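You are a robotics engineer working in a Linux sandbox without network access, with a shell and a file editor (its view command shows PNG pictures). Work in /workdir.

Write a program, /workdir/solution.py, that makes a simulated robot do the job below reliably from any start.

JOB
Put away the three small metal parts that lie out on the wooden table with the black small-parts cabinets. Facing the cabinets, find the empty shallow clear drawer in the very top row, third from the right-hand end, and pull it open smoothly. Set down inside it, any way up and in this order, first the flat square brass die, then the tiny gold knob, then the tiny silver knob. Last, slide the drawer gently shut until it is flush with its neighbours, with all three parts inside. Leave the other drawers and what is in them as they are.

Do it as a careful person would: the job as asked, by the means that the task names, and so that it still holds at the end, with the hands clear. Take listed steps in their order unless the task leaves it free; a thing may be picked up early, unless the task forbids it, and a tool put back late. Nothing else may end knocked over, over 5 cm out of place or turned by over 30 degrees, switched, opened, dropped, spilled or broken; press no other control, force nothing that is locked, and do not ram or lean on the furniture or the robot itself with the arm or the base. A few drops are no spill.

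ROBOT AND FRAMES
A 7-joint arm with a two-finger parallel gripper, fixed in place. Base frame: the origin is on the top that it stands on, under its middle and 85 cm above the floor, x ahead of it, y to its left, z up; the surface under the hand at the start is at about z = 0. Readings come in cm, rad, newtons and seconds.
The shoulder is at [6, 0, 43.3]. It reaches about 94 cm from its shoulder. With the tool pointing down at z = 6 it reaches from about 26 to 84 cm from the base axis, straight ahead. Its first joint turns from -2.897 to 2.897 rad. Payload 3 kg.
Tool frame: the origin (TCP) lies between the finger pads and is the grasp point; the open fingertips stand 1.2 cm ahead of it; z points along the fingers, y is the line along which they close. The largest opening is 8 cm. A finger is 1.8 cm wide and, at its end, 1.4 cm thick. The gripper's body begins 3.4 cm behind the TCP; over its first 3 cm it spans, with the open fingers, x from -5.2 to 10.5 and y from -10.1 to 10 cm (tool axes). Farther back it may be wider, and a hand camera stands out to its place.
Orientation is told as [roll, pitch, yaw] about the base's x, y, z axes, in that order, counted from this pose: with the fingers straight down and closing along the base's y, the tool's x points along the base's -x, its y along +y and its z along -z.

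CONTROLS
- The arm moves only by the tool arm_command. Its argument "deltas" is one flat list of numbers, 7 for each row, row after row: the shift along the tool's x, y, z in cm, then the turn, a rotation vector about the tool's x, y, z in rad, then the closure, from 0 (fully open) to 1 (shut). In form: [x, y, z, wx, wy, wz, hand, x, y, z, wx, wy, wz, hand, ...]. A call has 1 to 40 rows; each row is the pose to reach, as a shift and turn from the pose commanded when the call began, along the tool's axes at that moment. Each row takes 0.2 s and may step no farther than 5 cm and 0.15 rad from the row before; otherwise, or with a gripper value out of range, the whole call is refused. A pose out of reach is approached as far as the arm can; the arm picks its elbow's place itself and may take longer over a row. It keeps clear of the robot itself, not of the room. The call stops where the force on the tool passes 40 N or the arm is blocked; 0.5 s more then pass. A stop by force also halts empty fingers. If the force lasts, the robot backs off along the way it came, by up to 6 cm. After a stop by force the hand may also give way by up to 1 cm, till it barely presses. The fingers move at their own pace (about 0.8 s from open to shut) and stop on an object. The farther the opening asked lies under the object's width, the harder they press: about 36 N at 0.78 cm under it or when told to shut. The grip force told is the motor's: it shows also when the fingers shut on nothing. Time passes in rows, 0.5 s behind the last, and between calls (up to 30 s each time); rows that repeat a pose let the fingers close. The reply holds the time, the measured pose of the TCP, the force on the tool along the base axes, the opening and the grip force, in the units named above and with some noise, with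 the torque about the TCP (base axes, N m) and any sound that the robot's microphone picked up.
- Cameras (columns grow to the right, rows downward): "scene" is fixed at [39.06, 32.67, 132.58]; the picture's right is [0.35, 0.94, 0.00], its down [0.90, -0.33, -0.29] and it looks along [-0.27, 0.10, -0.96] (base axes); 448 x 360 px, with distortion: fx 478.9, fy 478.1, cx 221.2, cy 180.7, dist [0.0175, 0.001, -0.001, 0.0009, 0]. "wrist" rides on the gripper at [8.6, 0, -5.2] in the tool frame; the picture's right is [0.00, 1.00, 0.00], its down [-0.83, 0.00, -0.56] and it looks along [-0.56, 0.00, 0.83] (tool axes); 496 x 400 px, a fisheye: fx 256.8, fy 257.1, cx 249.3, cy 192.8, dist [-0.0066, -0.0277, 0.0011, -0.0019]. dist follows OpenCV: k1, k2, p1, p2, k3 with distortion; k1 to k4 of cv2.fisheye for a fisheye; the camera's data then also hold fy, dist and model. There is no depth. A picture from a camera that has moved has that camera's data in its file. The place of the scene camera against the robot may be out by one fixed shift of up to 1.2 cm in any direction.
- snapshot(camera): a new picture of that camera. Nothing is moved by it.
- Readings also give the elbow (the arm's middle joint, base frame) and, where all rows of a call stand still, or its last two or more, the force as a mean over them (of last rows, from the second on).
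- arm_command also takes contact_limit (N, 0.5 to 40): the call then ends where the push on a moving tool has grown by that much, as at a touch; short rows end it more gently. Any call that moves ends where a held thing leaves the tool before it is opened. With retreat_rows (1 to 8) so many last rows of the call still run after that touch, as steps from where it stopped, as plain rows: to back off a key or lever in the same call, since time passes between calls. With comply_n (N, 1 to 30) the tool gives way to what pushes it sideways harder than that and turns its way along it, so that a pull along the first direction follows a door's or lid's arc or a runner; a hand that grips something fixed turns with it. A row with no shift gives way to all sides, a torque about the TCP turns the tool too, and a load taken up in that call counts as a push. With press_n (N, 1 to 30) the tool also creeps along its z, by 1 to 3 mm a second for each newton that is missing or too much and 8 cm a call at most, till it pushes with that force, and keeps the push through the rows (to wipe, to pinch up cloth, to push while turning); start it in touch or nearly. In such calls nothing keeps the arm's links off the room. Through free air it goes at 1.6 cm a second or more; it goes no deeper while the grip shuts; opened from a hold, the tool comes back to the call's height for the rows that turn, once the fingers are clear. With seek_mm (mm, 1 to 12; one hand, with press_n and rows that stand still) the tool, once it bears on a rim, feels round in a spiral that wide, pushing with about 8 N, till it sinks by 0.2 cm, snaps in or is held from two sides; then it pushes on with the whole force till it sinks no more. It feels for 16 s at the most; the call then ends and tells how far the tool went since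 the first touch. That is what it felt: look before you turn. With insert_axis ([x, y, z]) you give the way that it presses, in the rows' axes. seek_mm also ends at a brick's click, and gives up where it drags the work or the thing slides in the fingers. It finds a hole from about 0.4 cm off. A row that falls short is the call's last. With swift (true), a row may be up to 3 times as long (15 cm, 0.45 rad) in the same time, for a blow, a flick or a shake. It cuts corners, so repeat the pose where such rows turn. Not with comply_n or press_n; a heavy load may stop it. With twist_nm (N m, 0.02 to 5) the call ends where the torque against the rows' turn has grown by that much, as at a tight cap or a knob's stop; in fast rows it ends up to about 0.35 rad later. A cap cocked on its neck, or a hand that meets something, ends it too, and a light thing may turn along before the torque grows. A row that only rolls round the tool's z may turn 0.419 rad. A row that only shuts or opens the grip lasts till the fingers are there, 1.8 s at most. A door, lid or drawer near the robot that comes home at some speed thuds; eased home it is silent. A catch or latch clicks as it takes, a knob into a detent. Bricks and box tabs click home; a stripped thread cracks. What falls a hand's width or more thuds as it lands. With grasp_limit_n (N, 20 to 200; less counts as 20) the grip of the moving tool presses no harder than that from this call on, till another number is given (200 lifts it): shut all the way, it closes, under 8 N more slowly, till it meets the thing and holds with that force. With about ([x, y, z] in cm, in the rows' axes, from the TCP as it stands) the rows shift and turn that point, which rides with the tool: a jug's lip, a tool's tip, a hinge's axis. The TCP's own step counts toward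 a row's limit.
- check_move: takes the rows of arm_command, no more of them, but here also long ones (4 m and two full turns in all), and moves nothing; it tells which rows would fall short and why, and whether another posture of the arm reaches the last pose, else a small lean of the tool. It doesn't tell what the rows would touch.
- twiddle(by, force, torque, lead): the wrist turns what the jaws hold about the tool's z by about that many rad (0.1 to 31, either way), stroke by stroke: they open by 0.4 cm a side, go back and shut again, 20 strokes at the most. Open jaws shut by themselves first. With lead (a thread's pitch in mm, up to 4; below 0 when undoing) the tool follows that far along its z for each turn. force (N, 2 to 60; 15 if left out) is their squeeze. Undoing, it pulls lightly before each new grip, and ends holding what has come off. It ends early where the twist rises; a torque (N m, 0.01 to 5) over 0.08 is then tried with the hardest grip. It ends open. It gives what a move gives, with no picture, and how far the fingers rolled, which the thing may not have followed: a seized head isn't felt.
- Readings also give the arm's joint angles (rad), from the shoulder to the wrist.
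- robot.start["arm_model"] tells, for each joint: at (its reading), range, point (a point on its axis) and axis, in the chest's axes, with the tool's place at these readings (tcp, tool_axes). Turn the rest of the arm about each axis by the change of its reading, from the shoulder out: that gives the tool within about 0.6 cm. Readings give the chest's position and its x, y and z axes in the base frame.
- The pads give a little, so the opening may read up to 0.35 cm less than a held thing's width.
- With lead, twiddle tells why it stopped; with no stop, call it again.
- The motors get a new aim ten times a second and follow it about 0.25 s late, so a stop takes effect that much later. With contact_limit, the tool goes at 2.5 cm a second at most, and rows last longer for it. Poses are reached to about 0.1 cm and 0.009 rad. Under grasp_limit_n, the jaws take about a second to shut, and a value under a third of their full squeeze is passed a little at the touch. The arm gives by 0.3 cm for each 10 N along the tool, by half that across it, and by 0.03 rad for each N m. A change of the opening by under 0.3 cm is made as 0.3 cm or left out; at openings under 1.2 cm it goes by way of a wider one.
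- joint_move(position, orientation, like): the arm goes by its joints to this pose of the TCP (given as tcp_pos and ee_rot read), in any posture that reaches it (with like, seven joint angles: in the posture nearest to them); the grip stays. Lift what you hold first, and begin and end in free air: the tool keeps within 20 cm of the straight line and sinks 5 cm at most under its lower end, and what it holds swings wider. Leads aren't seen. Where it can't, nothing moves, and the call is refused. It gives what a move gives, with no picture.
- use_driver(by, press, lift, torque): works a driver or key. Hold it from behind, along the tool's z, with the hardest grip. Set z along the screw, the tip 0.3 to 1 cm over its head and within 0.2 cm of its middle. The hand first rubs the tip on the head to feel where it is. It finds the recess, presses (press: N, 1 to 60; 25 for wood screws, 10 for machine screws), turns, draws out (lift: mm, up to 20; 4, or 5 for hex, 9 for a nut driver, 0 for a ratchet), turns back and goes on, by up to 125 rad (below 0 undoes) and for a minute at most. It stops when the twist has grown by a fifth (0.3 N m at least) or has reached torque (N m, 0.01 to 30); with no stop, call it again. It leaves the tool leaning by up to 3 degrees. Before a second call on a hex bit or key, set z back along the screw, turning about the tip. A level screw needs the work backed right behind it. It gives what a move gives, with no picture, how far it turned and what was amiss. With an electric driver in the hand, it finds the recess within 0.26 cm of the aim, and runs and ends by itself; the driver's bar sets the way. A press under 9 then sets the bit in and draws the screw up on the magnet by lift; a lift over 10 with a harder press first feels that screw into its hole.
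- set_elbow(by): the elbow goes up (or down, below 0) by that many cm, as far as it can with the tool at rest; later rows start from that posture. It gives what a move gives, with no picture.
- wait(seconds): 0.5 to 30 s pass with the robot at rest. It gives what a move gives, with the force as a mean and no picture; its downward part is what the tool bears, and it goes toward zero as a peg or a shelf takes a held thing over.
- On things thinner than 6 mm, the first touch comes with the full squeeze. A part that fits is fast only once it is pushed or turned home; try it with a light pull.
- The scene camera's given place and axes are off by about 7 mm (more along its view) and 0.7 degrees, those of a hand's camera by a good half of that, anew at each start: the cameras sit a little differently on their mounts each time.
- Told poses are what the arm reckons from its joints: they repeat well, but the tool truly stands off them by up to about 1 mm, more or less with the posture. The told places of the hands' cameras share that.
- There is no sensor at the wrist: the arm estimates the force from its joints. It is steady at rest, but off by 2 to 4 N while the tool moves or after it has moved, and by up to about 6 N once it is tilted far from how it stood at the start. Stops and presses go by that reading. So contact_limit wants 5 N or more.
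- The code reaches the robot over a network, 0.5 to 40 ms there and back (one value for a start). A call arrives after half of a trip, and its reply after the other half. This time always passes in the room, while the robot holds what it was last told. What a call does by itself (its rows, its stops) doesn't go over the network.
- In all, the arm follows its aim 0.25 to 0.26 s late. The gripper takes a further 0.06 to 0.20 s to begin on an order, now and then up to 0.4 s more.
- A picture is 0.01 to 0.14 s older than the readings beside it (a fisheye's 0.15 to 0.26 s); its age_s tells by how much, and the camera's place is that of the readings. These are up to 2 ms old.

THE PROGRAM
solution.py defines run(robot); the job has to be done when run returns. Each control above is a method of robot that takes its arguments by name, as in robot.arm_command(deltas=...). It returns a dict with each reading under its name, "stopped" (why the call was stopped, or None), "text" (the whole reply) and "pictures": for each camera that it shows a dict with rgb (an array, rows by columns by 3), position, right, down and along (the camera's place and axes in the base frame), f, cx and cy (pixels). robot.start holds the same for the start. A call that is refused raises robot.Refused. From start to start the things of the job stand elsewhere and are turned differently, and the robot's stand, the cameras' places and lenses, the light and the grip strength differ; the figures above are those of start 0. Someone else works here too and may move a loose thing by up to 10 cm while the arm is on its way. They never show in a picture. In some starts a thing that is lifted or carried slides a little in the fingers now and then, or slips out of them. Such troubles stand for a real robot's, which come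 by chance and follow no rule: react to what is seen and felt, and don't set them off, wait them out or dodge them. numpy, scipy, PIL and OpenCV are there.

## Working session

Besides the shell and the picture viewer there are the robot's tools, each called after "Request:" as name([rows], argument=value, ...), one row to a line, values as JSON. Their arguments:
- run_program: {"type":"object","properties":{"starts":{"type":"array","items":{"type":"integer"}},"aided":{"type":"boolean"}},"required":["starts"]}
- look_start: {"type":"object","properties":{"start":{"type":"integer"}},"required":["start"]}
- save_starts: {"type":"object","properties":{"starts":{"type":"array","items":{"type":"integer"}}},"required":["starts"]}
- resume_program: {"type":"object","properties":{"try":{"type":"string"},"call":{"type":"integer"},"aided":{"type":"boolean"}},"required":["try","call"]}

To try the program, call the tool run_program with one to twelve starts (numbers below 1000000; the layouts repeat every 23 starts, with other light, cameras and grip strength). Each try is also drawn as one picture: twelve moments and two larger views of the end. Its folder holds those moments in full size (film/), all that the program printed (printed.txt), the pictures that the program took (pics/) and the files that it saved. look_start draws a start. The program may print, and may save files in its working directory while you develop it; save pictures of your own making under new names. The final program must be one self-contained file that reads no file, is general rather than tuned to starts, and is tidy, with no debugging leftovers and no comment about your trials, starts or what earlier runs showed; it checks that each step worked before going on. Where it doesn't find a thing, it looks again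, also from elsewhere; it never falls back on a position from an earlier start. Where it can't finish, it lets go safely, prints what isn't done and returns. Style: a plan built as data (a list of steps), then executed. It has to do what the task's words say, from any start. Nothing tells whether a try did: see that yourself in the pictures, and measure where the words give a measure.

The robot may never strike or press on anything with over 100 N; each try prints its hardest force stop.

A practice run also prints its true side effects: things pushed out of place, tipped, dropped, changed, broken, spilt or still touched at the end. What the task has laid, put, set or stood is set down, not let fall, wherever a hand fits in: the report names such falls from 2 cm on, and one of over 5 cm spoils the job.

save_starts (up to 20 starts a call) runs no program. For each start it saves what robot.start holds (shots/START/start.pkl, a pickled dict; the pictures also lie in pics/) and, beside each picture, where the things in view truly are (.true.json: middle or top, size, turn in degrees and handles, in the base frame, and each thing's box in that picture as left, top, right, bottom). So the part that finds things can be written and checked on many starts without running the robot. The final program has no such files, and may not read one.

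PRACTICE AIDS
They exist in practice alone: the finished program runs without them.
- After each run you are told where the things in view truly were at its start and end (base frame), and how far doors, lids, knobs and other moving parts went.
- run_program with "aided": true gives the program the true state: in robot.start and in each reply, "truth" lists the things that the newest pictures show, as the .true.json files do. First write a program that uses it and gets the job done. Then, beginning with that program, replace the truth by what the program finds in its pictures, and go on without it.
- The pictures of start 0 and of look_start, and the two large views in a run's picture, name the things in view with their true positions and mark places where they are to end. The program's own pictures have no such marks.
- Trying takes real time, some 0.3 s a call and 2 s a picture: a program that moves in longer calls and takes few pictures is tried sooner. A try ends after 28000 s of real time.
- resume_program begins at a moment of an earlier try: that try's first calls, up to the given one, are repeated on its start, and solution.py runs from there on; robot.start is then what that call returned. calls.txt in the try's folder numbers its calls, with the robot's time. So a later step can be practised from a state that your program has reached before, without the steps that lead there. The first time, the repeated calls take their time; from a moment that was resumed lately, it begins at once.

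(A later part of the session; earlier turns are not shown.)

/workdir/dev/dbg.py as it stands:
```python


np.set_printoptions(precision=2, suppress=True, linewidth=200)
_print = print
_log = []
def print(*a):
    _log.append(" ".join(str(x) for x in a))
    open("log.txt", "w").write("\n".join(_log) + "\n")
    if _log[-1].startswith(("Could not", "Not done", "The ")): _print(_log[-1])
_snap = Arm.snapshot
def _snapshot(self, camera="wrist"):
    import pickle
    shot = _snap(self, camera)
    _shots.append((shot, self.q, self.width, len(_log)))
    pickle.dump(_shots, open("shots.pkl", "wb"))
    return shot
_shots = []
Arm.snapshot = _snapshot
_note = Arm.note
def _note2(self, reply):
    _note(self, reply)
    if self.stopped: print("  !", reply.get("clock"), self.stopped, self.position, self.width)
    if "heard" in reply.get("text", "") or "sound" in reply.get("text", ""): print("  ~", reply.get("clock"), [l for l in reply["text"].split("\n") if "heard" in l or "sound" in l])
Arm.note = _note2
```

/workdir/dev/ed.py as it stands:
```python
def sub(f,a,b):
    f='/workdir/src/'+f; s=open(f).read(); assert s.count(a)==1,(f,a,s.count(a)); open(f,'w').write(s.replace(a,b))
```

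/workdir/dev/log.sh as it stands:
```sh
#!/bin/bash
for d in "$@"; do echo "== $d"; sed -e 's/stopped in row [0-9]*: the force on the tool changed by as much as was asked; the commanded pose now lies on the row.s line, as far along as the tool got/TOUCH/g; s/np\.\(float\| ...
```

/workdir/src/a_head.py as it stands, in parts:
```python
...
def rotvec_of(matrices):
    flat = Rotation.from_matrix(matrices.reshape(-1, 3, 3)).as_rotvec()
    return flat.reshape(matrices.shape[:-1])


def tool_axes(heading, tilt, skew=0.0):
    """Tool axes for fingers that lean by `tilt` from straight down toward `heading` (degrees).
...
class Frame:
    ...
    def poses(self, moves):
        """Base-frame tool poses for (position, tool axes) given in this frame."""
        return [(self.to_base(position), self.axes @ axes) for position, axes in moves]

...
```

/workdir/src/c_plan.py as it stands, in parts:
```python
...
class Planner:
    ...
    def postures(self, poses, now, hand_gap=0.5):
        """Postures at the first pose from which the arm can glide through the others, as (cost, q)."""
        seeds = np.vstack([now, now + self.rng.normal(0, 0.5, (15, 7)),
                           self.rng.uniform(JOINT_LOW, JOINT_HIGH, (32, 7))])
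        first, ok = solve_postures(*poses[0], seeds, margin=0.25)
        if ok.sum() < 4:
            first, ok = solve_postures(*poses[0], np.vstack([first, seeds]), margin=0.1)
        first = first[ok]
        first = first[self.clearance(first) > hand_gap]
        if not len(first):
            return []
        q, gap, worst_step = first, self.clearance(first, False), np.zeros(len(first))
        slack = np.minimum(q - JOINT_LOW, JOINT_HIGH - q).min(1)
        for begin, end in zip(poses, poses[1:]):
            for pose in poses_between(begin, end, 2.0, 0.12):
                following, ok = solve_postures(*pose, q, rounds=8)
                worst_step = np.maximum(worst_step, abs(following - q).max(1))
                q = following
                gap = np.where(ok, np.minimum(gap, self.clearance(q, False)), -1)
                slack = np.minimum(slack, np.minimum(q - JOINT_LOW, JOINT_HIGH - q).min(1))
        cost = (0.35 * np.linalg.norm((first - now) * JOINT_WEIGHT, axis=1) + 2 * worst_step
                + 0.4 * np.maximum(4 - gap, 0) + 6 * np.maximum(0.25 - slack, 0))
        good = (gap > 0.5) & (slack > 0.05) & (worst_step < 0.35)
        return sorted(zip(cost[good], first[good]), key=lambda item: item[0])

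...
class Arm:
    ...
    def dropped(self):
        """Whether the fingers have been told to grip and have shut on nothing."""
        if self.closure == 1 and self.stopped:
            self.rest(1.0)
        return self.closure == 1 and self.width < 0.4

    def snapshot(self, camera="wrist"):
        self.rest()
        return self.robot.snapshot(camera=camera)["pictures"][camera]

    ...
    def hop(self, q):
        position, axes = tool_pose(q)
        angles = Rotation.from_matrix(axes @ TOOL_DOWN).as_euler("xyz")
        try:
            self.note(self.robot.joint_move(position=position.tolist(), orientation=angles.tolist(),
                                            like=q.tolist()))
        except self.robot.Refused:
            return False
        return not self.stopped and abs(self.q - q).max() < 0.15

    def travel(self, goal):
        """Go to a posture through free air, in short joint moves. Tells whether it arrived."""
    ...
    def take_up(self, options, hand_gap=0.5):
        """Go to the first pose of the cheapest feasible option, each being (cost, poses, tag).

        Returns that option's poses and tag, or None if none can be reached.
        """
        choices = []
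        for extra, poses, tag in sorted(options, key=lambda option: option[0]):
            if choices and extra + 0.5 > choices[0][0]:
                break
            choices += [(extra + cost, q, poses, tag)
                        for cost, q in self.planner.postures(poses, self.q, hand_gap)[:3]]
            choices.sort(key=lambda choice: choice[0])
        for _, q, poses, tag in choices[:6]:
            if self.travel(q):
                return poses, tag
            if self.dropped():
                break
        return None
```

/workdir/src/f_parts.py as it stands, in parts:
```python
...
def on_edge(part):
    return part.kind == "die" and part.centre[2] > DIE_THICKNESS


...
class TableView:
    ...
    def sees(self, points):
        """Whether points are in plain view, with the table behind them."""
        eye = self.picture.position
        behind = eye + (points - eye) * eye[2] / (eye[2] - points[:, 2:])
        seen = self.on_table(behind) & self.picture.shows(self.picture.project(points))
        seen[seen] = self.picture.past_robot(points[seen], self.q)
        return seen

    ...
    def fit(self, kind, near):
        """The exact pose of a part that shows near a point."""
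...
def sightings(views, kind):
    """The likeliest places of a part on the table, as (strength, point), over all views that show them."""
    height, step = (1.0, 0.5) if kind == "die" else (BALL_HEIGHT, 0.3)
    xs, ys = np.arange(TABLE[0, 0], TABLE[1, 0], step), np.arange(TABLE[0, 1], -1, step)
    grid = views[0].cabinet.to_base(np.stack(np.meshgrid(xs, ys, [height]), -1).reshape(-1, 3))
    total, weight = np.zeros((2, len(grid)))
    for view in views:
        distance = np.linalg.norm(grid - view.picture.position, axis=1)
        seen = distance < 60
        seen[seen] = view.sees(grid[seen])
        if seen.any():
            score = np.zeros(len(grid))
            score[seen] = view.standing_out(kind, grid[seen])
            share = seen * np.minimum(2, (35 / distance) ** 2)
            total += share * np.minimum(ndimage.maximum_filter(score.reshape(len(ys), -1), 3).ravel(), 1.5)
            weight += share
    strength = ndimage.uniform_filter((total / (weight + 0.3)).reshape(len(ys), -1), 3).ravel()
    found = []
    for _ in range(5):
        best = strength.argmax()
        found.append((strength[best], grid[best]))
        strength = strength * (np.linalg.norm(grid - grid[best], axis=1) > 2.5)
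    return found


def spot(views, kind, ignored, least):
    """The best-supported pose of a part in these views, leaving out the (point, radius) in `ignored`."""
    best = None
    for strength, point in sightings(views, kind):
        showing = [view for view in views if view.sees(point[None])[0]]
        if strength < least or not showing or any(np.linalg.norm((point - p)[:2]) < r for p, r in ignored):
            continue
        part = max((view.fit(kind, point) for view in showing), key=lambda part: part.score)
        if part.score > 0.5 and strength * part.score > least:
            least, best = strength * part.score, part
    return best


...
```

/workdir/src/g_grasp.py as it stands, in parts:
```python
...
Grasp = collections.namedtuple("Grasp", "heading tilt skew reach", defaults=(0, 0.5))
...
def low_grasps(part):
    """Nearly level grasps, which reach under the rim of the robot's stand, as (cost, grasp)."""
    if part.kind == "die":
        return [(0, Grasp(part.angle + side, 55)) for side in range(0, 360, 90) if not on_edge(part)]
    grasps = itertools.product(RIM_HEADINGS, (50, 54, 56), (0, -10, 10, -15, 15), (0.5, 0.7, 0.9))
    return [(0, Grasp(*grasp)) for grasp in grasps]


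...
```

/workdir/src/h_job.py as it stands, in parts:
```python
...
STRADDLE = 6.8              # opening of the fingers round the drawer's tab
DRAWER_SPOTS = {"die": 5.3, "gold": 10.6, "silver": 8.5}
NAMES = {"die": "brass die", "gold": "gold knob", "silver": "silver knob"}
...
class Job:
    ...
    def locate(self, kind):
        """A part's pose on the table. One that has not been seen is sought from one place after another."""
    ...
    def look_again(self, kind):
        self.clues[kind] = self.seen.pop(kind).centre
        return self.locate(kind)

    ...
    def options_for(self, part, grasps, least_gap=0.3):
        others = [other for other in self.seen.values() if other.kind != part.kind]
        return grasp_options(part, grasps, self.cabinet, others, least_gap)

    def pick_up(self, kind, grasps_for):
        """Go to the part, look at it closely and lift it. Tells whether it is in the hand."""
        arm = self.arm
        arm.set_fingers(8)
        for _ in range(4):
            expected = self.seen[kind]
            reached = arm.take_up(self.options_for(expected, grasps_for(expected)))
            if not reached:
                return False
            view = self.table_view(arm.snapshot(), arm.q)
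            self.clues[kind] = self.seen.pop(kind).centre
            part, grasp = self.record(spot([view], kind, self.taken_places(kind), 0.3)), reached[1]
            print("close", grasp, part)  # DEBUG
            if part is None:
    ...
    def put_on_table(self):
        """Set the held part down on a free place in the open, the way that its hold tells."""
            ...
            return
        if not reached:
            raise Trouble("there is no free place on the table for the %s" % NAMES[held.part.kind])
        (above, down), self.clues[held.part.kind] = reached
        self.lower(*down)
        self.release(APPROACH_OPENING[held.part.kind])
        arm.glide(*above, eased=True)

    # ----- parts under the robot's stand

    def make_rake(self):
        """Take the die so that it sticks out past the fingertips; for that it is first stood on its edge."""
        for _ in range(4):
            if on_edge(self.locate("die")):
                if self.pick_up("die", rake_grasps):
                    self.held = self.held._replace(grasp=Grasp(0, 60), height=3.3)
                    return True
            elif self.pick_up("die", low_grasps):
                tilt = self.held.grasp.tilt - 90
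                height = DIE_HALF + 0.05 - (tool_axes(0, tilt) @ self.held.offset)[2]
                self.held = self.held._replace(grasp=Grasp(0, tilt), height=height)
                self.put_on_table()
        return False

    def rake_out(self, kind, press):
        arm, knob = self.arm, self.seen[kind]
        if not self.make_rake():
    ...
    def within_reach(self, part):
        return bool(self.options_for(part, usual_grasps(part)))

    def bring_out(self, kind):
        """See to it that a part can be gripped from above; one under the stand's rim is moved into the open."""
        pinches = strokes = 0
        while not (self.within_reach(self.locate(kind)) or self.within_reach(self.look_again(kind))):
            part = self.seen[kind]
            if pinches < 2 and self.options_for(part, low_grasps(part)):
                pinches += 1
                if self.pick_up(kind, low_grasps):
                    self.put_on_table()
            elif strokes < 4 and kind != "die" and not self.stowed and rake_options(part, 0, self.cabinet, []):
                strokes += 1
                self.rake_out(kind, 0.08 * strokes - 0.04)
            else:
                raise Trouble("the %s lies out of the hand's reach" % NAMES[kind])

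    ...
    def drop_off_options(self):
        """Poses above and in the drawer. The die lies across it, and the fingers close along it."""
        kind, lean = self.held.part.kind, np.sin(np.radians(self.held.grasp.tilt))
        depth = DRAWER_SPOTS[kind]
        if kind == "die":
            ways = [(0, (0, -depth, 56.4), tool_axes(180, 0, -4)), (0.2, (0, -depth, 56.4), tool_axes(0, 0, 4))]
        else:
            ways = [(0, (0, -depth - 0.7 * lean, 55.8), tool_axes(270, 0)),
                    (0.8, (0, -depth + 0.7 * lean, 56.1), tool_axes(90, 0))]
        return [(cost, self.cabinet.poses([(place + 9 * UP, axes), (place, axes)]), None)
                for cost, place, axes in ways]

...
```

```bash
cd /workdir && dev/log.sh 027_start20 | tail -60; cat dev/lib.py; cat dev/x.sh; ls runs/027_start20
```

```text
rake (([11.6 , 10.05,  4.48]), ([[-0.19,  0.  , -0.98],
       [ 0.  ,  1.  ,  0.  ],
       [ 0.98,  0.  , -0.19]]))
  at [16.11  9.99  4.91] [16.1  10.05  5.  ] [1.6 2.9 2.7]
  at [11.83 10.06  4.83] [11.8  10.05  4.9 ] [3.1 0.9 2.9]
  at [11.6  10.01  4.53] [11.6  10.05  4.48] [2.8 1.9 2.8]
  at [19.54 10.07  4.47] [19.6  10.05  4.48] [ 2.7  1.3 -0.1]
  at [19.34 10.1   6.23] [19.3  10.05  6.2 ] [1.8 0.5 0.7]
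  at [27.06 10.04 11.03] [27.1  10.05 11.  ] [0.4 0.7 1.2]
lowered [ 0.08 -0.02  0.13] 3.95 None
found 1 'die', ([30.29, 10.14,  0.6 ]), angle=(-1), score=(0.88))
found 1 'gold', ([13.63, 10.01,  1.45]), angle=None, score=(0.65))
found 2 'silver', ([53.99, 11.77,  1.45]), angle=None, score=(0.61))
refit [30.04 32.06  6.28] [ 0.07 -0.08  0.73 -0.    0.    0.  ] 96
feel 0.00 TOUCH [ 0.4 -0.9  0.8]
tab 5.53 [ 3.7  -0.19  0.6 ] [ 0.12 -1.68 56.83]
pulled 5.55 [-3.4  -1.11  0.3 ] [  0.04 -13.9   56.84]
changed False
close Grasp(heading=(179), tilt=33, skew=0, reach=0.5) 'die', ([30.3 , 10.14,  0.6 ]), angle=(-1), score=(0.87))
grip 3.95 None [31.41 10.18  1.99] [31.39 10.12  1.95]
lift 3.95 None
carried 3.95 None
lowered [-0.01  0.    0.18] 3.95 None
changed 19.18
close Grasp(heading=(187.68), tilt=48, skew=0, reach=0.5) 'gold', ([13.76,  9.99,  1.45]), angle=None, score=(0.68))
grip 1.4 None [14.11 10.06  1.8 ] [14.12 10.04  1.78]
lift 1.4 None
carried 1.38 None
lowered [0.03 0.01 4.49] 1.38 TOUCH
lowered [-0.03  0.03  0.12] 1.35 None
changed 0.0
found 1 'gold', ([30.32, 13.87,  1.45]), angle=None, score=(0.69))
close Grasp(heading=(-150.30), tilt=0, skew=0, reach=0.5) 'gold', ([30.29, 13.94,  1.45]), angle=None, score=(0.81))
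grip 1.4 None [30.29 13.91  1.96] [30.29 13.94  1.95]
lift 1.4 None
carried 1.4 None
Could not put the gold knob into the drawer: there is no way to carry the gold knob to the drawer.
lowered [0.02 0.04 0.05] 1.38 None
found 1 'gold', ([30.03, 14.28,  1.45]), angle=None, score=(0.79))
close Grasp(heading=(-149.27), tilt=0, skew=0, reach=0.5) 'gold', ([29.96, 14.29,  1.45]), angle=None, score=(0.82))
grip 1.4 None [29.93 14.29  1.92] [29.96 14.29  1.95]
lift 1.4 None
carried 1.35 None
lowered [0.03 0.01 0.09] 1.35 None
changed 2.52
close Grasp(heading=(-143.71), tilt=0, skew=0, reach=0.5) 'silver', ([53.97, 11.91,  1.45]), angle=None, score=(0.69))
grip 1.4 None [53.97 11.96  1.95] [53.97 11.91  1.95]
  ! 393.4 stopped in row 6: the held thing left the tool; the commanded pose is now the measured one [53.99 11.85  8.95] 0.0
lift 0.0 stopped in row 6: the held thing left the tool; the commanded pose is now the measured one
dropped at [53.99 11.84  8.94]
found 1 'silver', ([49.7 ,  8.99,  1.45]), angle=None, score=(0.52))
close Grasp(heading=(-168.37), tilt=0, skew=0, reach=0.5) 'silver', ([49.08,  8.89,  1.45]), angle=None, score=(0.55))
grip 1.4 None [49.04  8.91  1.92] [49.08  8.89  1.95]
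lift 1.25 None
carried 1.2 None
lowered [-0.02 -0.05  0.02] 1.2 None
changed 3.5
  ~ 452.7 ['heard: click']
feel -0.00 TOUCH [ 1.1 -0.8 -0.6]
The three parts are in the drawer, and it is shut.
import sys,glob,json,pickle,os
import numpy as np
np.set_printoptions(precision=2,suppress=True,linewidth=200)
def build(parts=None):
    src=''.join(open(f).read() for f in sorted(glob.glob('/workdir/src/*.py')))
    return src
G={}
exec(compile(build(),'sol','exec'),G)
globals().update({k:v for k,v in G.items() if not k.startswith('__')})
STARTS=sorted(int(s) for s in os.listdir('/workdir/shots'))
def start_of(s): return pickle.load(open(f'/workdir/shots/{s}/start.pkl','rb'))
def things(s):
    T=[]
    for s2 in STARTS:
        if s2%23!=s%23: continue
        for cam in('scene','wrist'):
            for t in json.load(open(f'/workdir/shots/{s2}/pics/000_{cam}.true.json'))['things']:
                if not any(o['name']==t['name'] and o.get('centre')==t.get('centre') for o in T): T.append(t)
    return T
def true_frame(s):
    t=[t for t in things(s) if t['name'].startswith('third top second')][0]
    n=np.array(t['axis'][:2]); n/=np.linalg.norm(n); O=np.array(t['handles'][0][:2])-0.95*n
    return Frame(O[0],O[1],np.arctan2(n[0],-n[1]))
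def load_pic(path,mount=np.zeros(6)):
    d=json.load(open(path[:-4]+'.json')); d['rgb']=cv2.imread(path)[:,:,::-1].copy(); return Picture(d,mount)
def save(path,im): cv2.imwrite(path,np.ascontiguousarray(im[:,:,::-1]) if im.ndim==3 else im)
def sheet(L,cols):
    h=max(i.shape[0] for i in L);w=max(i.shape[1] for i in L)
    L=[cv2.copyMakeBorder(i,0,h-i.shape[0],0,w-i.shape[1],0) for i in L]
    while len(L)%cols: L.append(np.zeros_like(L[0]))
    return np.vstack([np.hstack(L[i:i+cols]) for i in range(0,len(L),cols)])
#!/bin/bash
cd /workdir
( cat src/*.py; cat dev/dbg.py; cat dev/xbase.py; cat $1 ) > solution.py
python3 -m py_compile solution.py
calls.txt
film
film.png
log.txt
pics
printed.txt
shots.pkl
solution.py
```

```bash
cd /workdir && sed -n 165,216p runs/027_start20/calls.txt | tr '\n' ';'; cat runs/027_start20/printed.txt | head -30; diff <(sed -n '/^class Arm/,/^# ------.* cameras/p' runs/027_start20/solution.py) <(cat src/c_plan.py | sed -n '/^class Arm/,$p') | head
```

```text
165 263.7 s arm_command;166 264.6 s arm_command;167 265.9 s joint_move;168 267.3 s joint_move;169 269.2 s joint_move;170 270.6 s joint_move;171 272.7 s joint_move;172 273.7 s wait;173 273.7 s snapshot;174 275.1 s arm_command;175 276.8 s joint_move;176 278.3 s joint_move;177 280.0 s joint_move;178 281.7 s joint_move;179 282.7 s wait;180 282.7 s snapshot;181 284.0 s arm_command;182 286.4 s joint_move;183 287.4 s wait;184 287.4 s snapshot;185 289.2 s arm_command;186 291.2 s arm_command;187 292.5 s arm_command;188 294.2 s arm_command;189 295.9 s arm_command;190 298.5 s joint_move;191 300.7 s joint_move;192 302.1 s joint_move;193 304.2 s joint_move;194 305.6 s joint_move;195 306.7 s joint_move;196 307.4 s joint_move;197 308.2 s joint_move;198 308.9 s joint_move;199 309.6 s joint_move;200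 310.3 s joint_move;201 311.0 s joint_move;202 312.9 s joint_move;203 315.0 s joint_move;204 316.3 s joint_move;205 317.6 s joint_move;206 319.6 s joint_move;207 321.7 s arm_command;208 325.4 s arm_command;209 326.5 s arm_command;210 328.7 s arm_command;211 330.0 s arm_command;212 331.5 s joint_move;213 333.0 s joint_move;214 334.1 s wait;215 334.1 s snapshot;216 335.4 s arm_command;Could not put the gold knob into the drawer: there is no way to carry the gold knob to the drawer.
The three parts are in the drawer, and it is shut.
95,97d94
< 
< 
< # ---------------------------------------------------------------- cameras
```

```bash
cd /workdir && cat dev/ed.py && python3 - <<'EOF'
import sys
sys.path.insert(0,'dev')
from ed import sub
# 1 make_rake fallback
sub('h_job.py','''        for _ in range(4):
            if on_edge(self.locate("die")):''','''        for _ in range(5):
            if on_edge(self.locate("die")):''')
sub('h_job.py','''                self.held = self.held._replace(grasp=Grasp(0, tilt), height=height)
                self.put_on_table()
        return False
''','''                self.held = self.held._replace(grasp=Grasp(0, tilt), height=height)
                self.put_on_table()
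            elif "die" in self.seen:
                self.move_aside("die", usual_grasps)
        return False
''')
sub('h_job.py','''    # ----- parts under the robot's stand
''','''    def move_aside(self, kind, grasps_for):
        if self.pick_up(kind, grasps_for):
            self.put_on_table()

    # ----- parts under the robot's stand
''')
sub('h_job.py','''        """See to it that a part can be gripped from above; one under the stand's rim is moved into the open."""
        pinches = strokes = 0
        while not (self.within_reach(self.locate(kind)) or self.within_reach(self.look_again(kind))):
            part = self.seen[kind]
            if pinches < 2 and self.options_for(part, low_grasps(part)):
                pinches += 1
                if self.pick_up(kind, low_grasps):
                    self.put_on_table()
''','''        """See to it that a part can be gripped from above: move it into the open, or its neighbours away."""
        pinches = shifts = strokes = 0
        while not (self.within_reach(self.locate(kind)) or self.within_reach(self.look_again(kind))):
            part = self.seen[kind]
            neighbours = [other for other in self.seen.values() if other is not part
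                          and np.linalg.norm(other.centre - part.centre) < 9 and self.within_reach(other)]
            if pinches < 3 and self.options_for(part, low_grasps(part)):
                pinches += 1
                self.move_aside(kind, low_grasps)
            elif shifts < 3 and neighbours:
                shifts += 1
                self.move_aside(neighbours[0].kind, usual_grasps)
''')
# 2 spot
sub('f_parts.py','''    best = None
    for strength, point in sightings(views, kind):
        showing = [view for view in views if view.sees(point[None])[0]]
        if strength < least or not showing or any(np.linalg.norm((point - p)[:2]) < r for p, r in ignored):
            continue
        part = max((view.fit(kind, point) for view in showing), key=lambda part: part.score)
        if part.score > 0.5 and strength * part.score > least:
''','''    def free(point):
        return all(np.linalg.norm((point - place)[:2]) > radius for place, radius in ignored)

    best = None
    for strength, point in sightings(views, kind):
        showing = [view for view in views if view.sees(point[None])[0]]
        if strength < least or not showing or not free(point):
            continue
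        part = max((view.fit(kind, point) for view in showing), key=lambda part: part.score)
        if part.score > (0.5 if kind == "die" else 0.42) and strength * part.score > least and free(part.centre):
''')
# 3 drop spots
sub('h_job.py','''DRAWER_SPOTS = {"die": 5.3, "gold": 10.6, "silver": 8.5}''','''DRAWER_SPOTS = {"die": 5.3, "gold": 10.5, "silver": 8.5}''')
sub('h_job.py','''            ways = [(0, (0, -depth - 0.7 * lean, 55.8), tool_axes(270, 0)),
                    (0.8, (0, -depth + 0.7 * lean, 56.1), tool_axes(90, 0))]''','''            ways = [(0, (0, -min(depth + 0.7 * lean, DRAWER_SPOTS["gold"]), 55.8), tool_axes(270, 0)),
                    (0.8, (0, -depth + lean, 56.1), tool_axes(90, 0))]''')
# 4 postures
sub('c_plan.py','''        if not len(first):
            return []
        q, gap, worst_step''','''        return self.ranked(first, poses, now) if len(first) else []

    def ranked(self, first, poses, now):
        """Those of the postures from which the arm can glide through the poses, cheapest first."""
        q, gap, worst_step''')
sub('c_plan.py','''        except self.robot.Refused:
            return False
''','''        except self.robot.Refused as why:
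            print("refused", why)  # DEBUG
            return False
        if abs(self.q - q).max() > 0.1: print("mismatch", q, self.q - q)  # DEBUG
''')
sub('c_plan.py','''            if self.travel(q):
                return poses, tag
            if self.dropped():
                break
''','''            arrived = self.travel(q)
            if self.dropped():
                break
            if arrived or self.stands_at(*poses[0]) and self.planner.ranked(self.q[None], poses, self.q):
                return poses, tag
''')
sub('c_plan.py','''    def snapshot(self, camera="wrist"):''','''    def stands_at(self, position, axes):
        return np.linalg.norm(self.position - position) < 0.7 and np.linalg.norm(rotvec_of(self.axes.T @ axes)) < 0.03

    def snapshot(self, camera="wrist"):''')
EOF
dev/mk.sh
```

```text
def sub(f,a,b):
    f='/workdir/src/'+f; s=open(f).read(); assert s.count(a)==1,(f,a,s.count(a)); open(f,'w').write(s.replace(a,b))
```

Request:
run_program(starts=[2,19,66,5])

```text
start 2: the program ran to its end; ended at 472 s after 321 calls; force stops 0; side effects: none; picture: runs/028_start2/film.png
truly, at the start (base frame, cm): third top second small parts cabinet drawer middle [30.2, 39.5, 54.9], slid to 0.0 (shut 0.0, open 12.5); brass die middle [26.0, -0.2, 0.6], turned -30.0 degrees; lid knob middle [30.9, -1.8, 1.1], turned -2.0 degrees; third top left small parts cabinet drawer middle [20.5, 39.5, 54.9], slid to 0.0 (shut 0.0, open 12.5); fourth top right small parts cabinet drawer middle [4.6, 39.5, 54.9], slid to 0.0 (shut 0.0, open 12.5); third second left small parts cabinet drawer middle [20.5, 39.5, 47.6], slid to 0.0 (shut 0.0, open 12.5); third top third small parts cabinet drawer middle [39.9, 39.5, 54.9], slid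 to 0.0 (shut 0.0, open 12.5); third second second small parts cabinet drawer middle [30.2, 39.5, 47.6], slid to 0.0 (shut 0.0, open 12.5); fourth second right small parts cabinet drawer middle [4.6, 39.5, 47.6], slid to 0.0 (shut 0.0, open 12.5); fourth top third small parts cabinet drawer middle [-5.1, 39.5, 54.9], slid to 0.0 (shut 0.0, open 12.5); third second third small parts cabinet drawer middle [39.9, 39.5, 47.6], slid to 0.0 (shut 0.0, open 12.5); third third left small parts cabinet drawer middle [20.5, 39.5, 40.3], slid to 0.0 (shut 0.0, open 12.5); fourth second third small parts cabinet drawer middle [-5.1, 39.5, 47.6], slid to 0.0 (shut 0.0, open 12.5); third top right small parts cabinet drawer middle [49.6, 39.5, 54.9], slid to 0.0 (shut 0.0, open 12.5); third third second small parts cabinet drawer middle [30.2, 39.5, 40.3], slid to 0.0 (shut 0.0, open 12.5); fourth third right small parts cabinet drawer middle [4.6, 39.5, 40.3], slid to 0.0 (shut 0.0, open 12.5)
truly, at the end (base frame, cm): 
truly, parts that move: third top second small parts cabinet drawer slides from 0 (shut) to 125 (open) mm: 0 at the start, 0 to 123.1 on the way, 123.1 at the end; third top left small parts cabinet drawer slides from 0 (shut) to 125 (open) mm: 0 at the start, 0 to 0 on the way, 0 at the end; fourth top right small parts cabinet drawer slides from 0 (shut) to 125 (open) mm: 0 at the start, 0 to 0 on the way, 0 at the end; third second left small parts cabinet drawer slides from 0 (shut) to 125 (open) mm: 0 at the start, 0 to 0 on the way, 0 at the end; third top third small parts cabinet drawer slides from 0 (shut) to 125 (open) mm: 0 at the start, 0 to 0 on the way, 0 at the end; third second second small parts cabinet drawer slides from 0 (shut) to 125 (open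) mm: 0 at the start, 0 to 0 on the way, 0 at the end; fourth second right small parts cabinet drawer slides from 0 (shut) to 125 (open) mm: 0 at the start, 0 to 0 on the way, 0 at the end; fourth top third small parts cabinet drawer slides from 0 (shut) to 125 (open) mm: 0 at the start, 0 to 0 on the way, 0 at the end
Could not put the silver knob into the drawer: the silver knob lies out of the hand's reach.
Could not put the silver knob into the drawer: the silver knob lies out of the hand's reach.
Not done: put the silver knob into the drawer; slide the drawer shut.

start 19: the program ran to its end; ended at 246 s after 145 calls; force stops 0; side effects: none; picture: runs/028_start19/film.png
truly, at the start (base frame, cm): third top second small parts cabinet drawer middle [30.2, 39.5, 54.9], slid to 0.0 (shut 0.0, open 12.5); brass die middle [29.0, -1.2, 0.6], turned 9.0 degrees; lid knob middle [11.2, -7.9, 1.1], turned -146.0 degrees; lid knob middle [31.0, -8.3, 1.1], turned -125.0 degrees; third top left small parts cabinet drawer middle [20.5, 39.5, 54.9], slid to 0.0 (shut 0.0, open 12.5); third top third small parts cabinet drawer middle [39.9, 39.5, 54.9], slid to 0.0 (shut 0.0, open 12.5); fourth top right small parts cabinet drawer middle [4.6, 39.5, 54.9], slid to 0.0 (shut 0.0, open 12.5); third second left small parts cabinet drawer middle [20.5, 39.5, 47.6], slid to 0.0 (shut 0.0, open 12.5); third second second small parts cabinet drawer middle [30.2, 39.5, 47.6], slid to 0.0 (shut 0.0, open 12.5); third top right small parts cabinet drawer middle [49.6, 39.5, 54.9], slid to 0.0 (shut 0.0, open 12.5); third second third small parts cabinet drawer middle [39.9, 39.5, 47.6], slid to 0.0 (shut 0.0, open 12.5); fourth second right small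 parts cabinet drawer middle [4.6, 39.5, 47.6], slid to 0.0 (shut 0.0, open 12.5); fourth top third small parts cabinet drawer middle [-5.1, 39.5, 54.9], slid to 0.0 (shut 0.0, open 12.5); third third left small parts cabinet drawer middle [20.5, 39.5, 40.3], slid to 0.0 (shut 0.0, open 12.5); third third second small parts cabinet drawer middle [30.2, 39.5, 40.3], slid to 0.0 (shut 0.0, open 12.5); third second right small parts cabinet drawer middle [49.6, 39.5, 47.6], slid to 0.0 (shut 0.0, open 12.5)
truly, at the end (base frame, cm): third top second small parts cabinet drawer middle [30.2, 39.5, 54.9], slid to -0.0 (shut 0.0, open 12.5); lid knob middle [30.2, 34.7, 54.3], turned -40.0 degrees; third top third small parts cabinet drawer middle [39.9, 39.5, 54.9], slid to 0.0 (shut 0.0, open 12.5); third top left small parts cabinet drawer middle [20.5, 39.5, 54.9], slid to 0.0 (shut 0.0, open 12.5); third second second small parts cabinet drawer middle [30.2, 39.5, 47.6], slid to 0.0 (shut 0.0, open 12.5); third second third small parts cabinet drawer middle [39.9, 39.5, 47.6], slid to 0.0 (shut 0.0, open 12.5); third second left small parts cabinet drawer middle [20.5, 39.5, 47.6], slid to 0.0 (shut 0.0, open 12.5); third top right small parts cabinet drawer middle [49.6, 39.5, 54.9], slid to 0.0 (shut 0.0, open 12.5); third third second small parts cabinet drawer middle [30.2, 39.5, 40.3], slid to 0.0 (shut 0.0, open 12.5); third third third small parts cabinet drawer middle [39.9, 39.5, 40.3], slid to 0.0 (shut 0.0, open 12.5); third third left small parts cabinet drawer middle [20.5, 39.5, 40.3], slid to 0.0 (shut 0.0, open 12.5); third second right small parts cabinet drawer middle [49.6, 39.5, 47.6], slid to 0.0 (shut 0.0, open 12.5); fourth top right small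 parts cabinet drawer middle [4.6, 39.5, 54.9], slid to 0.0 (shut 0.0, open 12.5); third bottom second small parts cabinet drawer middle [30.2, 39.5, 33.0], slid to 0.0 (shut 0.0, open 12.5); third third right small parts cabinet drawer middle [49.6, 39.5, 40.3], slid to 0.0 (shut 0.0, open 12.5); fourth second right small parts cabinet drawer middle [4.6, 39.5, 47.6], slid to 0.0 (shut 0.0, open 12.5)
truly, parts that move: third top second small parts cabinet drawer slides from 0 (shut) to 125 (open) mm: 0 at the start, 0 to 122.2 on the way, -0 at the end; third top left small parts cabinet drawer slides from 0 (shut) to 125 (open) mm: 0 at the start, 0 to 0 on the way, 0 at the end; third top third small parts cabinet drawer slides from 0 (shut) to 125 (open) mm: 0 at the start, 0 to 0 on the way, 0 at the end; fourth top right small parts cabinet drawer slides from 0 (shut) to 125 (open) mm: 0 at the start, 0 to 0 on the way, 0 at the end; third second left small parts cabinet drawer slides from 0 (shut) to 125 (open) mm: 0 at the start, 0 to 0 on the way, 0 at the end; third second second small parts cabinet drawer slides from 0 (shut) to 125 (open) mm: 0 at the start, 0 to 0 on the way, 0 at the end; third top right small parts cabinet drawer slides from 0 (shut) to 125 (open) mm: 0 at the start, 0 to 0 on the way, 0 at the end; third second third small parts cabinet drawer slides from 0 (shut) to 125 (open) mm: 0 at the start, 0 to 0 on the way, 0 at the end
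The three parts are in the drawer, and it is shut.

start 66: the program ran to its end; ended at 314 s after 192 calls; force stops 0; side effects: none; picture: runs/028_start66/film.png
truly, at the start (base frame, cm): third top second small parts cabinet drawer middle [30.2, 39.5, 54.9], slid to 0.0 (shut 0.0, open 12.5); brass die middle [29.4, -2.2, 0.6], turned 44.0 degrees; lid knob middle [54.1, 11.9, 1.1], turned 64.0 degrees; third top third small parts cabinet drawer middle [39.9, 39.5, 54.9], slid to 0.0 (shut 0.0, open 12.5); third top left small parts cabinet drawer middle [20.5, 39.5, 54.9], slid to 0.0 (shut 0.0, open 12.5); third top right small parts cabinet drawer middle [49.6, 39.5, 54.9], slid to 0.0 (shut 0.0, open 12.5); third second second small parts cabinet drawer middle [30.2, 39.5, 47.6], slid to 0.0 (shut 0.0, open 12.5); third second third small parts cabinet drawer middle [39.9, 39.5, 47.6], slid to 0.0 (shut 0.0, open 12.5); third second left small parts cabinet drawer middle [20.5, 39.5, 47.6], slid to 0.0 (shut 0.0, open 12.5); third second right small parts cabinet drawer middle [49.6, 39.5, 47.6], slid to 0.0 (shut 0.0, open 12.5); third third second small parts cabinet drawer middle [30.2, 39.5, 40.3], slid to 0.0 (shut 0.0, open 12.5); third third third small parts cabinet drawer middle [39.9, 39.5, 40.3], slid to 0.0 (shut 0.0, open 12.5); third third left small parts cabinet drawer middle [20.5, 39.5, 40.3], slid to 0.0 (shut 0.0, open 12.5); fourth second right small parts cabinet drawer middle [4.6, 39.5, 47.6], slid to 0.0 (shut 0.0, open 12.5); third third right small parts cabinet drawer middle [49.6, 39.5, 40.3], slid to 0.0 (shut 0.0, open 12.5); third bottom second small parts cabinet drawer middle [30.2, 39.5, 33.0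], slid to 0.0 (shut 0.0, open 12.5)
truly, at the end (base frame, cm): third top second small parts cabinet drawer middle [30.2, 39.5, 54.9], slid to -0.0 (shut 0.0, open 12.5); lid knob middle [30.7, 34.5, 54.0], turned -177.0 degrees; third top third small parts cabinet drawer middle [39.9, 39.5, 54.9], slid to 0.0 (shut 0.0, open 12.5); third top left small parts cabinet drawer middle [20.5, 39.5, 54.9], slid to 0.0 (shut 0.0, open 12.5); third second second small parts cabinet drawer middle [30.2, 39.5, 47.6], slid to 0.0 (shut 0.0, open 12.5); third second third small parts cabinet drawer middle [39.9, 39.5, 47.6], slid to 0.0 (shut 0.0, open 12.5); third second left small parts cabinet drawer middle [20.5, 39.5, 47.6], slid to 0.0 (shut 0.0, open 12.5); third top right small parts cabinet drawer middle [49.6, 39.5, 54.9], slid to 0.0 (shut 0.0, open 12.5); third third second small parts cabinet drawer middle [30.2, 39.5, 40.3], slid to 0.0 (shut 0.0, open 12.5); third third third small parts cabinet drawer middle [39.9, 39.5, 40.3], slid to 0.0 (shut 0.0, open 12.5); third third left small parts cabinet drawer middle [20.5, 39.5, 40.3], slid to 0.0 (shut 0.0, open 12.5); third second right small parts cabinet drawer middle [49.6, 39.5, 47.6], slid to 0.0 (shut 0.0, open 12.5); fourth top right small parts cabinet drawer middle [4.6, 39.5, 54.9], slid to 0.0 (shut 0.0, open 12.5); third bottom second small parts cabinet drawer middle [30.2, 39.5, 33.0], slid to 0.0 (shut 0.0, open 12.5); third third right small parts cabinet drawer middle [49.6, 39.5, 40.3], slid to 0.0 (shut 0.0, open 12.5); fourth second right small parts cabinet drawer middle [4.6, 39.5, 47.6], slid to 0.0 (shut 0.0, open 12.5)
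truly, parts that move: third top second small parts cabinet drawer slides from 0 (shut) to 125 (open) mm: 0 at the start, 0 to 122.7 on the way, -0 at the end; third top third small parts cabinet drawer slides from 0 (shut) to 125 (open) mm: 0 at the start, 0 to 0 on the way, 0 at the end; third top left small parts cabinet drawer slides from 0 (shut) to 125 (open) mm: 0 at the start, 0 to 0 on the way, 0 at the end; third top right small parts cabinet drawer slides from 0 (shut) to 125 (open) mm: 0 at the start, 0 to 0 on the way, 0 at the end; third second second small parts cabinet drawer slides from 0 (shut) to 125 (open) mm: 0 at the start, 0 to 0 on the way, 0 at the end; third second third small parts cabinet drawer slides from 0 (shut) to 125 (open) mm: 0 at the start, 0 to 0 on the way, 0 at the end; third second left small parts cabinet drawer slides from 0 (shut) to 125 (open) mm: 0 at the start, 0 to 0 on the way, 0 at the end; third second right small parts cabinet drawer slides from 0 (shut) to 125 (open) mm: 0 at the start, 0 to 0 on the way, 0 at the end
The three parts are in the drawer, and it is shut.

start 5: the program ran to its end; ended at 217 s after 126 calls; force stops 0; side effects: none; picture: runs/028_start5/film.png
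truly, at the start (base frame, cm): third top second small parts cabinet drawer middle [50.2, 39.5, 54.9], slid to 0.0 (shut 0.0, open 12.5); brass die middle [33.5, 1.0, 0.6], turned 45.0 degrees; third top second small parts cabinet drawer inside top [50.2, 39.6, 53.2], turned 0.0 degrees; lid knob middle [54.0, -6.8, 1.1], turned -155.0 degrees; lid knob middle [53.4, 2.6, 1.1], turned -31.0 degrees; third top third small parts cabinet drawer middle [59.9, 39.5, 54.9], slid to 0.0 (shut 0.0, open 12.5); lid knob middle [59.9, 39.6, 54.3], turned 180.0 degrees; third top left small parts cabinet drawer middle [40.5, 39.5, 54.9], slid to 0.0 (shut 0.0, open 12.5); third top right small parts cabinet drawer middle [69.6, 39.5, 54.9], slid to 0.0 (shut 0.0, open 12.5); third second second small parts cabinet drawer middle [50.2, 39.5, 47.6], slid to 0.0 (shut 0.0, open 12.5); third second third small parts cabinet drawer middle [59.9, 39.5, 47.6], slid to 0.0 (shut 0.0, open 12.5); third second left small parts cabinet drawer middle [40.5, 39.5, 47.6], slid to 0.0 (shut 0.0, open 12.5); lid knob middle [40.5, 39.6, 47.0], turned 180.0 degrees; third second right small parts cabinet drawer middle [69.6, 39.5, 47.6], slid to 0.0 (shut 0.0, open 12.5)
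truly, at the end (base frame, cm): third top second small parts cabinet drawer middle [50.2, 39.5, 54.9], slid to -0.0 (shut 0.0, open 12.5); third top left small parts cabinet drawer middle [40.5, 39.5, 54.9], slid to 0.0 (shut 0.0, open 12.5); third top third small parts cabinet drawer middle [59.9, 39.5, 54.9], slid to 0.0 (shut 0.0, open 12.5); third second second small parts cabinet drawer middle [50.2, 39.5, 47.6], slid to 0.0 (shut 0.0, open 12.5); third second left small parts cabinet drawer middle [40.5, 39.5, 47.6], slid to 0.0 (shut 0.0, open 12.5); third second third small parts cabinet drawer middle [59.9, 39.5, 47.6], slid to 0.0 (shut 0.0, open 12.5); third top right small parts cabinet drawer middle [69.6, 39.5, 54.9], slid to 0.0 (shut 0.0, open 12.5); third third second small parts cabinet drawer middle [50.2, 39.5, 40.3], slid to 0.0 (shut 0.0, open 12.5); third third left small parts cabinet drawer middle [40.5, 39.5, 40.3], slid to 0.0 (shut 0.0, open 12.5); third third third small parts cabinet drawer middle [59.9, 39.5, 40.3], slid to 0.0 (shut 0.0, open 12.5); third second right small parts cabinet drawer middle [69.6, 39.5, 47.6], slid to 0.0 (shut 0.0, open 12.5); fourth top right small parts cabinet drawer middle [24.6, 39.5, 54.9], slid to 0.0 (shut 0.0, open 12.5); third third right small parts cabinet drawer middle [69.6, 39.5, 40.3], slid to 0.0 (shut 0.0, open 12.5); fourth second right small parts cabinet drawer middle [24.6, 39.5, 47.6], slid to 0.0 (shut 0.0, open 12.5); third bottom second small parts cabinet drawer middle [50.2, 39.5, 33.0], slid to 0.0 (shut 0.0, open 12.5); third bottom left small parts cabinet drawer middle [40.5, 39.5, 33.0], slid to 0.0 (shut 0.0, open 12.5)
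truly, parts that move: third top second small parts cabinet drawer slides from 0 (shut) to 125 (open) mm: 0 at the start, 0 to 123.3 on the way, -0 at the end; third top third small parts cabinet drawer slides from 0 (shut) to 125 (open) mm: 0 at the start, 0 to 0 on the way, 0 at the end; third top left small parts cabinet drawer slides from 0 (shut) to 125 (open) mm: 0 at the start, 0 to 0 on the way, 0 at the end; third top right small parts cabinet drawer slides from 0 (shut) to 125 (open) mm: 0 at the start, 0 to 0 on the way, 0 at the end; third second second small parts cabinet drawer slides from 0 (shut) to 125 (open) mm: 0 at the start, 0 to 0 on the way, 0 at the end; third second third small parts cabinet drawer slides from 0 (shut) to 125 (open) mm: 0 at the start, 0 to 0 on the way, 0 at the end; third second left small parts cabinet drawer slides from 0 (shut) to 125 (open) mm: 0 at the start, 0 to 0 on the way, 0 at the end; third second right small parts cabinet drawer slides from 0 (shut) to 125 (open) mm: 0 at the start, 0 to 0 on the way, 0 at the end
The three parts are in the drawer, and it is shut.
```

```bash
cd /workdir && dev/log.sh 028_start2 | cut -c1-200; grep -h "mismatch\|refused" runs/028_*/log.txt | head -20
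```

```text
== 028_start2
refit [30.06 31.97 -0.  ] [ 0.47 -0.03 -0.35  0.   -0.   -0.  ] 83
seen {'die': 'die', ([25.89, -0.37,  0.6 ]), angle=(60), score=(0.84)), 'gold': 'gold', ([30.82, -1.91,  1.45]), angle=None, score=(0.88)), 'silver': 'silver', ([ 9.32, 11.22,  1.45]), angle=None, sco
found 1 'silver', ([ 9.06, 11.55,  1.45]), angle=None, score=(0.75))
close Grasp(heading=(150), tilt=33, skew=0, reach=0.5) 'die', ([25.91, -0.37,  0.6 ]), angle=(60), score=(0.92))
grip 3.98 None [26.85 -0.91  1.8 ] [26.85 -0.92  1.75]
lift 3.98 None
lowered [ 0.02 -0.02  0.04] 3.98 None
found 1 'die', ([37.95,  5.87,  0.6 ]), angle=(45), score=(0.86))
close Grasp(heading=(135), tilt=55, skew=0, reach=0.5) 'die', ([37.97,  5.91,  0.6 ]), angle=(45), score=(0.82))
grip 3.98 None [39.12  4.77  1.88] [39.12  4.75  1.87]
  ! 78.0 stopped in row 5: the held thing left the tool; the commanded pose is now the measured one [43.47  0.46  3.32] 1.46
lift 1.46 stopped in row 5: the held thing left the tool; the commanded pose is now the measured one
dropped at [43.46  0.46  3.32]
found 1 'die', ([40.53,  2.94,  0.6 ]), angle=(40), score=(0.87))
close Grasp(heading=(130), tilt=55, skew=0, reach=0.5) 'die', ([40.55,  2.92,  0.6 ]), angle=(40), score=(0.85))
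grip 3.98 None [41.61  1.66  1.85] [41.61  1.67  1.87]
lift 3.98 None
lowered [-0.01  0.02  0.08] 3.98 None
found 1 'die', ([37.91,  5.77,  2.  ]), angle=(-1), score=(0.85))
close Grasp(heading=(269), tilt=15, skew=0, reach=2.3) 'die', ([37.94,  5.75,  2.  ]), angle=(0), score=(0.70))
grip 3.98 None [37.95  5.73  4.37] [37.94  5.75  4.3 ]
lift 3.98 None
rake (([11.76, 11.55,  4.48]), ([[-0.25,  0.  , -0.97],
       [ 0.  ,  1.  ,  0.  ],
       [ 0.97,  0.  , -0.25]]))
  at [17.12 11.53  4.94] [17.06 11.55  5.  ] [ 0.2 -1.5 -2.6]
  at [11.89 11.55  4.92] [11.96 11.55  4.9 ] [-0.1 -4.2 -2.5]
  at [11.76 11.46  4.56] [11.76 11.55  4.48] [ 0.5 -3.2 -0.2]
  at [19.77 11.62  4.47] [19.76 11.55  4.48] [-1.  -2.5 -2.7]
  at [19.56 11.52  6.19] [19.46 11.55  6.2 ] [ 0.3 -1.4 -1.4]
  at [28.04 11.53 11.01] [28.06 11.55 11.  ] [-1.  -1.9 -3.8]
lowered [0.02 0.05 0.22] 3.98 None
found 1 'die', ([30.34,  9.95,  0.6 ]), angle=(0), score=(0.88))
found 1 'silver', ([17.03, 11.41,  1.45]), angle=None, score=(0.74))
refit [30.05 31.91 -0.  ] [ 0.42 -0.11 -0.35  0.   -0.   -0.  ] 96
feel -0.13 TOUCH [-0.8 -0.3 -0.3]
tab 5.54 [ 3.99  3.31 -0.1 ] [ 0.15 -1.68 56.77]
pulled 5.54 [-3.6   0.29 -1.2 ] [ -0.   -13.93  56.76]
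changed False
close Grasp(heading=(180), tilt=33, skew=0, reach=0.5) 'die', ([30.33,  9.88,  0.6 ]), angle=(0), score=(0.88))
grip 6.15 TOUCH [31.85  9.88  2.67] [31.42  9.88  1.95]
lift 6.15 None
found 1 'die', ([30.36,  9.88,  0.6 ]), angle=(0), score=(0.87))
close Grasp(heading=(180), tilt=33, skew=0, reach=0.5) 'die', ([30.35,  9.86,  0.6 ]), angle=(0), score=(0.86))
grip 6.15 TOUCH [31.8   9.86  2.71] [31.43  9.86  1.95]
lift 6.15 None
found 1 'die', ([30.32,  9.88,  0.6 ]), angle=(0), score=(0.86))
close Grasp(heading=(180), tilt=33, skew=0, reach=0.5) 'die', ([30.32,  9.88,  0.6 ]), angle=(0), score=(0.87))
grip 6.15 TOUCH [31.82  9.84  2.76] [31.41  9.88  1.95]
lift 6.15 None
found 1 'die', ([30.34,  9.88,  0.6 ]), angle=(0), score=(0.85))
close Grasp(heading=(180), tilt=33, skew=0, reach=0.5) 'die', ([30.4 ,  9.85,  0.6 ]), angle=(0), score=(0.88))
grip 6.15 TOUCH [32.01  9.81  2.57] [31.49  9.85  1.75]
lift 6.15 None
found 1 'die', ([30.36,  9.9 ,  0.6 ]), angle=(0), score=(0.84))
close Grasp(heading=(180), tilt=33, skew=0, reach=0.5) 'die', ([30.38,  9.9 ,  0.6 ]), angle=(0), score=(0.89))
grip 3.96 None [31.54  9.85  1.79] [31.47  9.9   1.75]
  ! 292.9 stopped in row 6: the held thing left the tool; the commanded pose is now the measured one [32.96  9.97  4.59] 2.46
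lift 0.0 None
dropped at [35.3   9.88  9.  ]
found 1 'die', ([31.61,  9.67,  0.6 ]), angle=(86), score=(0.84))
close Grasp(heading=(176), tilt=33, skew=0, reach=0.5) 'die', ([31.64,  9.66,  0.6 ]), angle=(86), score=(0.86))
grip 3.98 None [32.75  9.57  1.75] [32.73  9.58  1.75]
lift 3.98 None
mismatch [-1.19  1.17  2.12  1.87 -0.68  1.69  1.87] [-0.15 -0.22 -0.05  0.02  0.2  -0.12 -0.16]
mismatch [-1.22  1.02  2.3   1.89 -0.61  1.54  1.93] [-0.42 -0.33  0.07  0.04  0.39 -0.17 -0.3 ]
carried 3.98 None
lowered [0.01 0.04 0.18] 3.98 None
mismatch [-1.14  1.07  2.25  1.8  -0.69  1.9   1.45] [-0.31 -0.3  -0.02  0.03  0.27 -0.18 -0.24]
changed 19.1
close Grasp(heading=(198.10), tilt=0, skew=0, reach=0.5) 'gold', ([30.43,  4.33,  1.45]), angle=None, score=(0.75))
close Grasp(heading=(-169.94), tilt=0, skew=0, reach=0.5) 'gold', ([30.48,  4.32,  1.45]), angle=None, score=(0.80))
grip 1.41 None [30.5   4.28  1.99] [30.48  4.32  1.95]
lift 1.41 None
carried 1.4 None
lowered [-0.03 -0.04 -0.03] 1.4 None
changed 2.53
close Grasp(heading=(180.96), tilt=48, skew=0, reach=0.5) 'silver', ([17.05, 11.43,  1.45]), angle=None, score=(0.63))
grip 1.41 None [17.42 11.47  1.8 ] [17.43 11.44  1.78]
  ! 401.1 stopped in row 7: the held thing left the tool; the commanded pose is now the measured one [19.52 11.48  4.41] 0.0
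lift 0.0 None
dropped at [22.61 11.51  8.33]
found 1 'silver', ([21.44, 11.22,  1.45]), angle=None, score=(0.71))
close Grasp(heading=(-144.00), tilt=33, skew=0, reach=0.5) 'silver', ([21.36, 11.22,  1.45]), angle=None, score=(0.66))
grip 1.34 None [21.61 11.36  1.84] [21.58 11.38  1.87]
lift 1.34 None
mismatch [-0.98  1.27  2.28  1.85 -0.55  1.85  0.14] [-0.36 -0.4  -0.07  0.03  0.35 -0.16 -0.35]
  ! 429.7 the held thing left the tool; the commanded pose is now the measured one [37.   22.73 64.78] 0.0
  ~ 429.7 ['heard: thud']
mismatch [-0.88  1.15  2.49  2.05 -0.67  2.05  0.04] [-0.32 -0.2  -0.19 -0.1   0.33 -0.25 -0.17]
  ~ 431.2 ['heard: thud']
carried 0.0 None
dropped at [37.34 22.51 64.8 ]
changed 0.0
found 1 'silver', ([13.78, 27.85,  0.75]), angle=(149), score=(0.71))
found 1 'silver', ([13.7 , 28.05,  0.75]), angle=(157), score=(0.66))
Could not put the silver knob into the drawer: the silver knob lies out of the hand's reach.
found 1 'silver', ([13.13, 28.23,  1.45]), angle=None, score=(0.76))
Could not put the silver knob into the drawer: the silver knob lies out of the hand's reach.
Not done: put the silver knob into the drawer; slide the drawer shut.
mismatch [-0.16  0.47  0.09  2.64  2.26 -0.05 -1.63] [ 0.04 -0.01 -0.02  0.03 -0.12  0.02  0.14]
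mismatch [-1.19  1.17  2.12  1.87 -0.68  1.69  1.87] [-0.15 -0.22 -0.05  0.02  0.2  -0.12 -0.16]
mismatch [-1.22  1.02  2.3   1.89 -0.61  1.54  1.93] [-0.42 -0.33  0.07  0.04  0.39 -0.17 -0.3 ]
mismatch [-1.14  1.07  2.25  1.8  -0.69  1.9   1.45] [-0.31 -0.3  -0.02  0.03  0.27 -0.18 -0.24]
mismatch [-0.98  1.27  2.28  1.85 -0.55  1.85  0.14] [-0.36 -0.4  -0.07  0.03  0.35 -0.16 -0.35]
mismatch [-0.88  1.15  2.49  2.05 -0.67  2.05  0.04] [-0.32 -0.2  -0.19 -0.1   0.33 -0.25 -0.17]
mismatch [ 0.15 -0.13  0.26  1.63 -0.5   1.54 -0.74] [ 0.1   0.   -0.09  0.   -0.01  0.    0.01]
mismatch [-0.18  0.08  0.32  2.25  0.34  0.99  0.28] [ 0.14 -0.01 -0.14  0.    0.02 -0.   -0.01]
```

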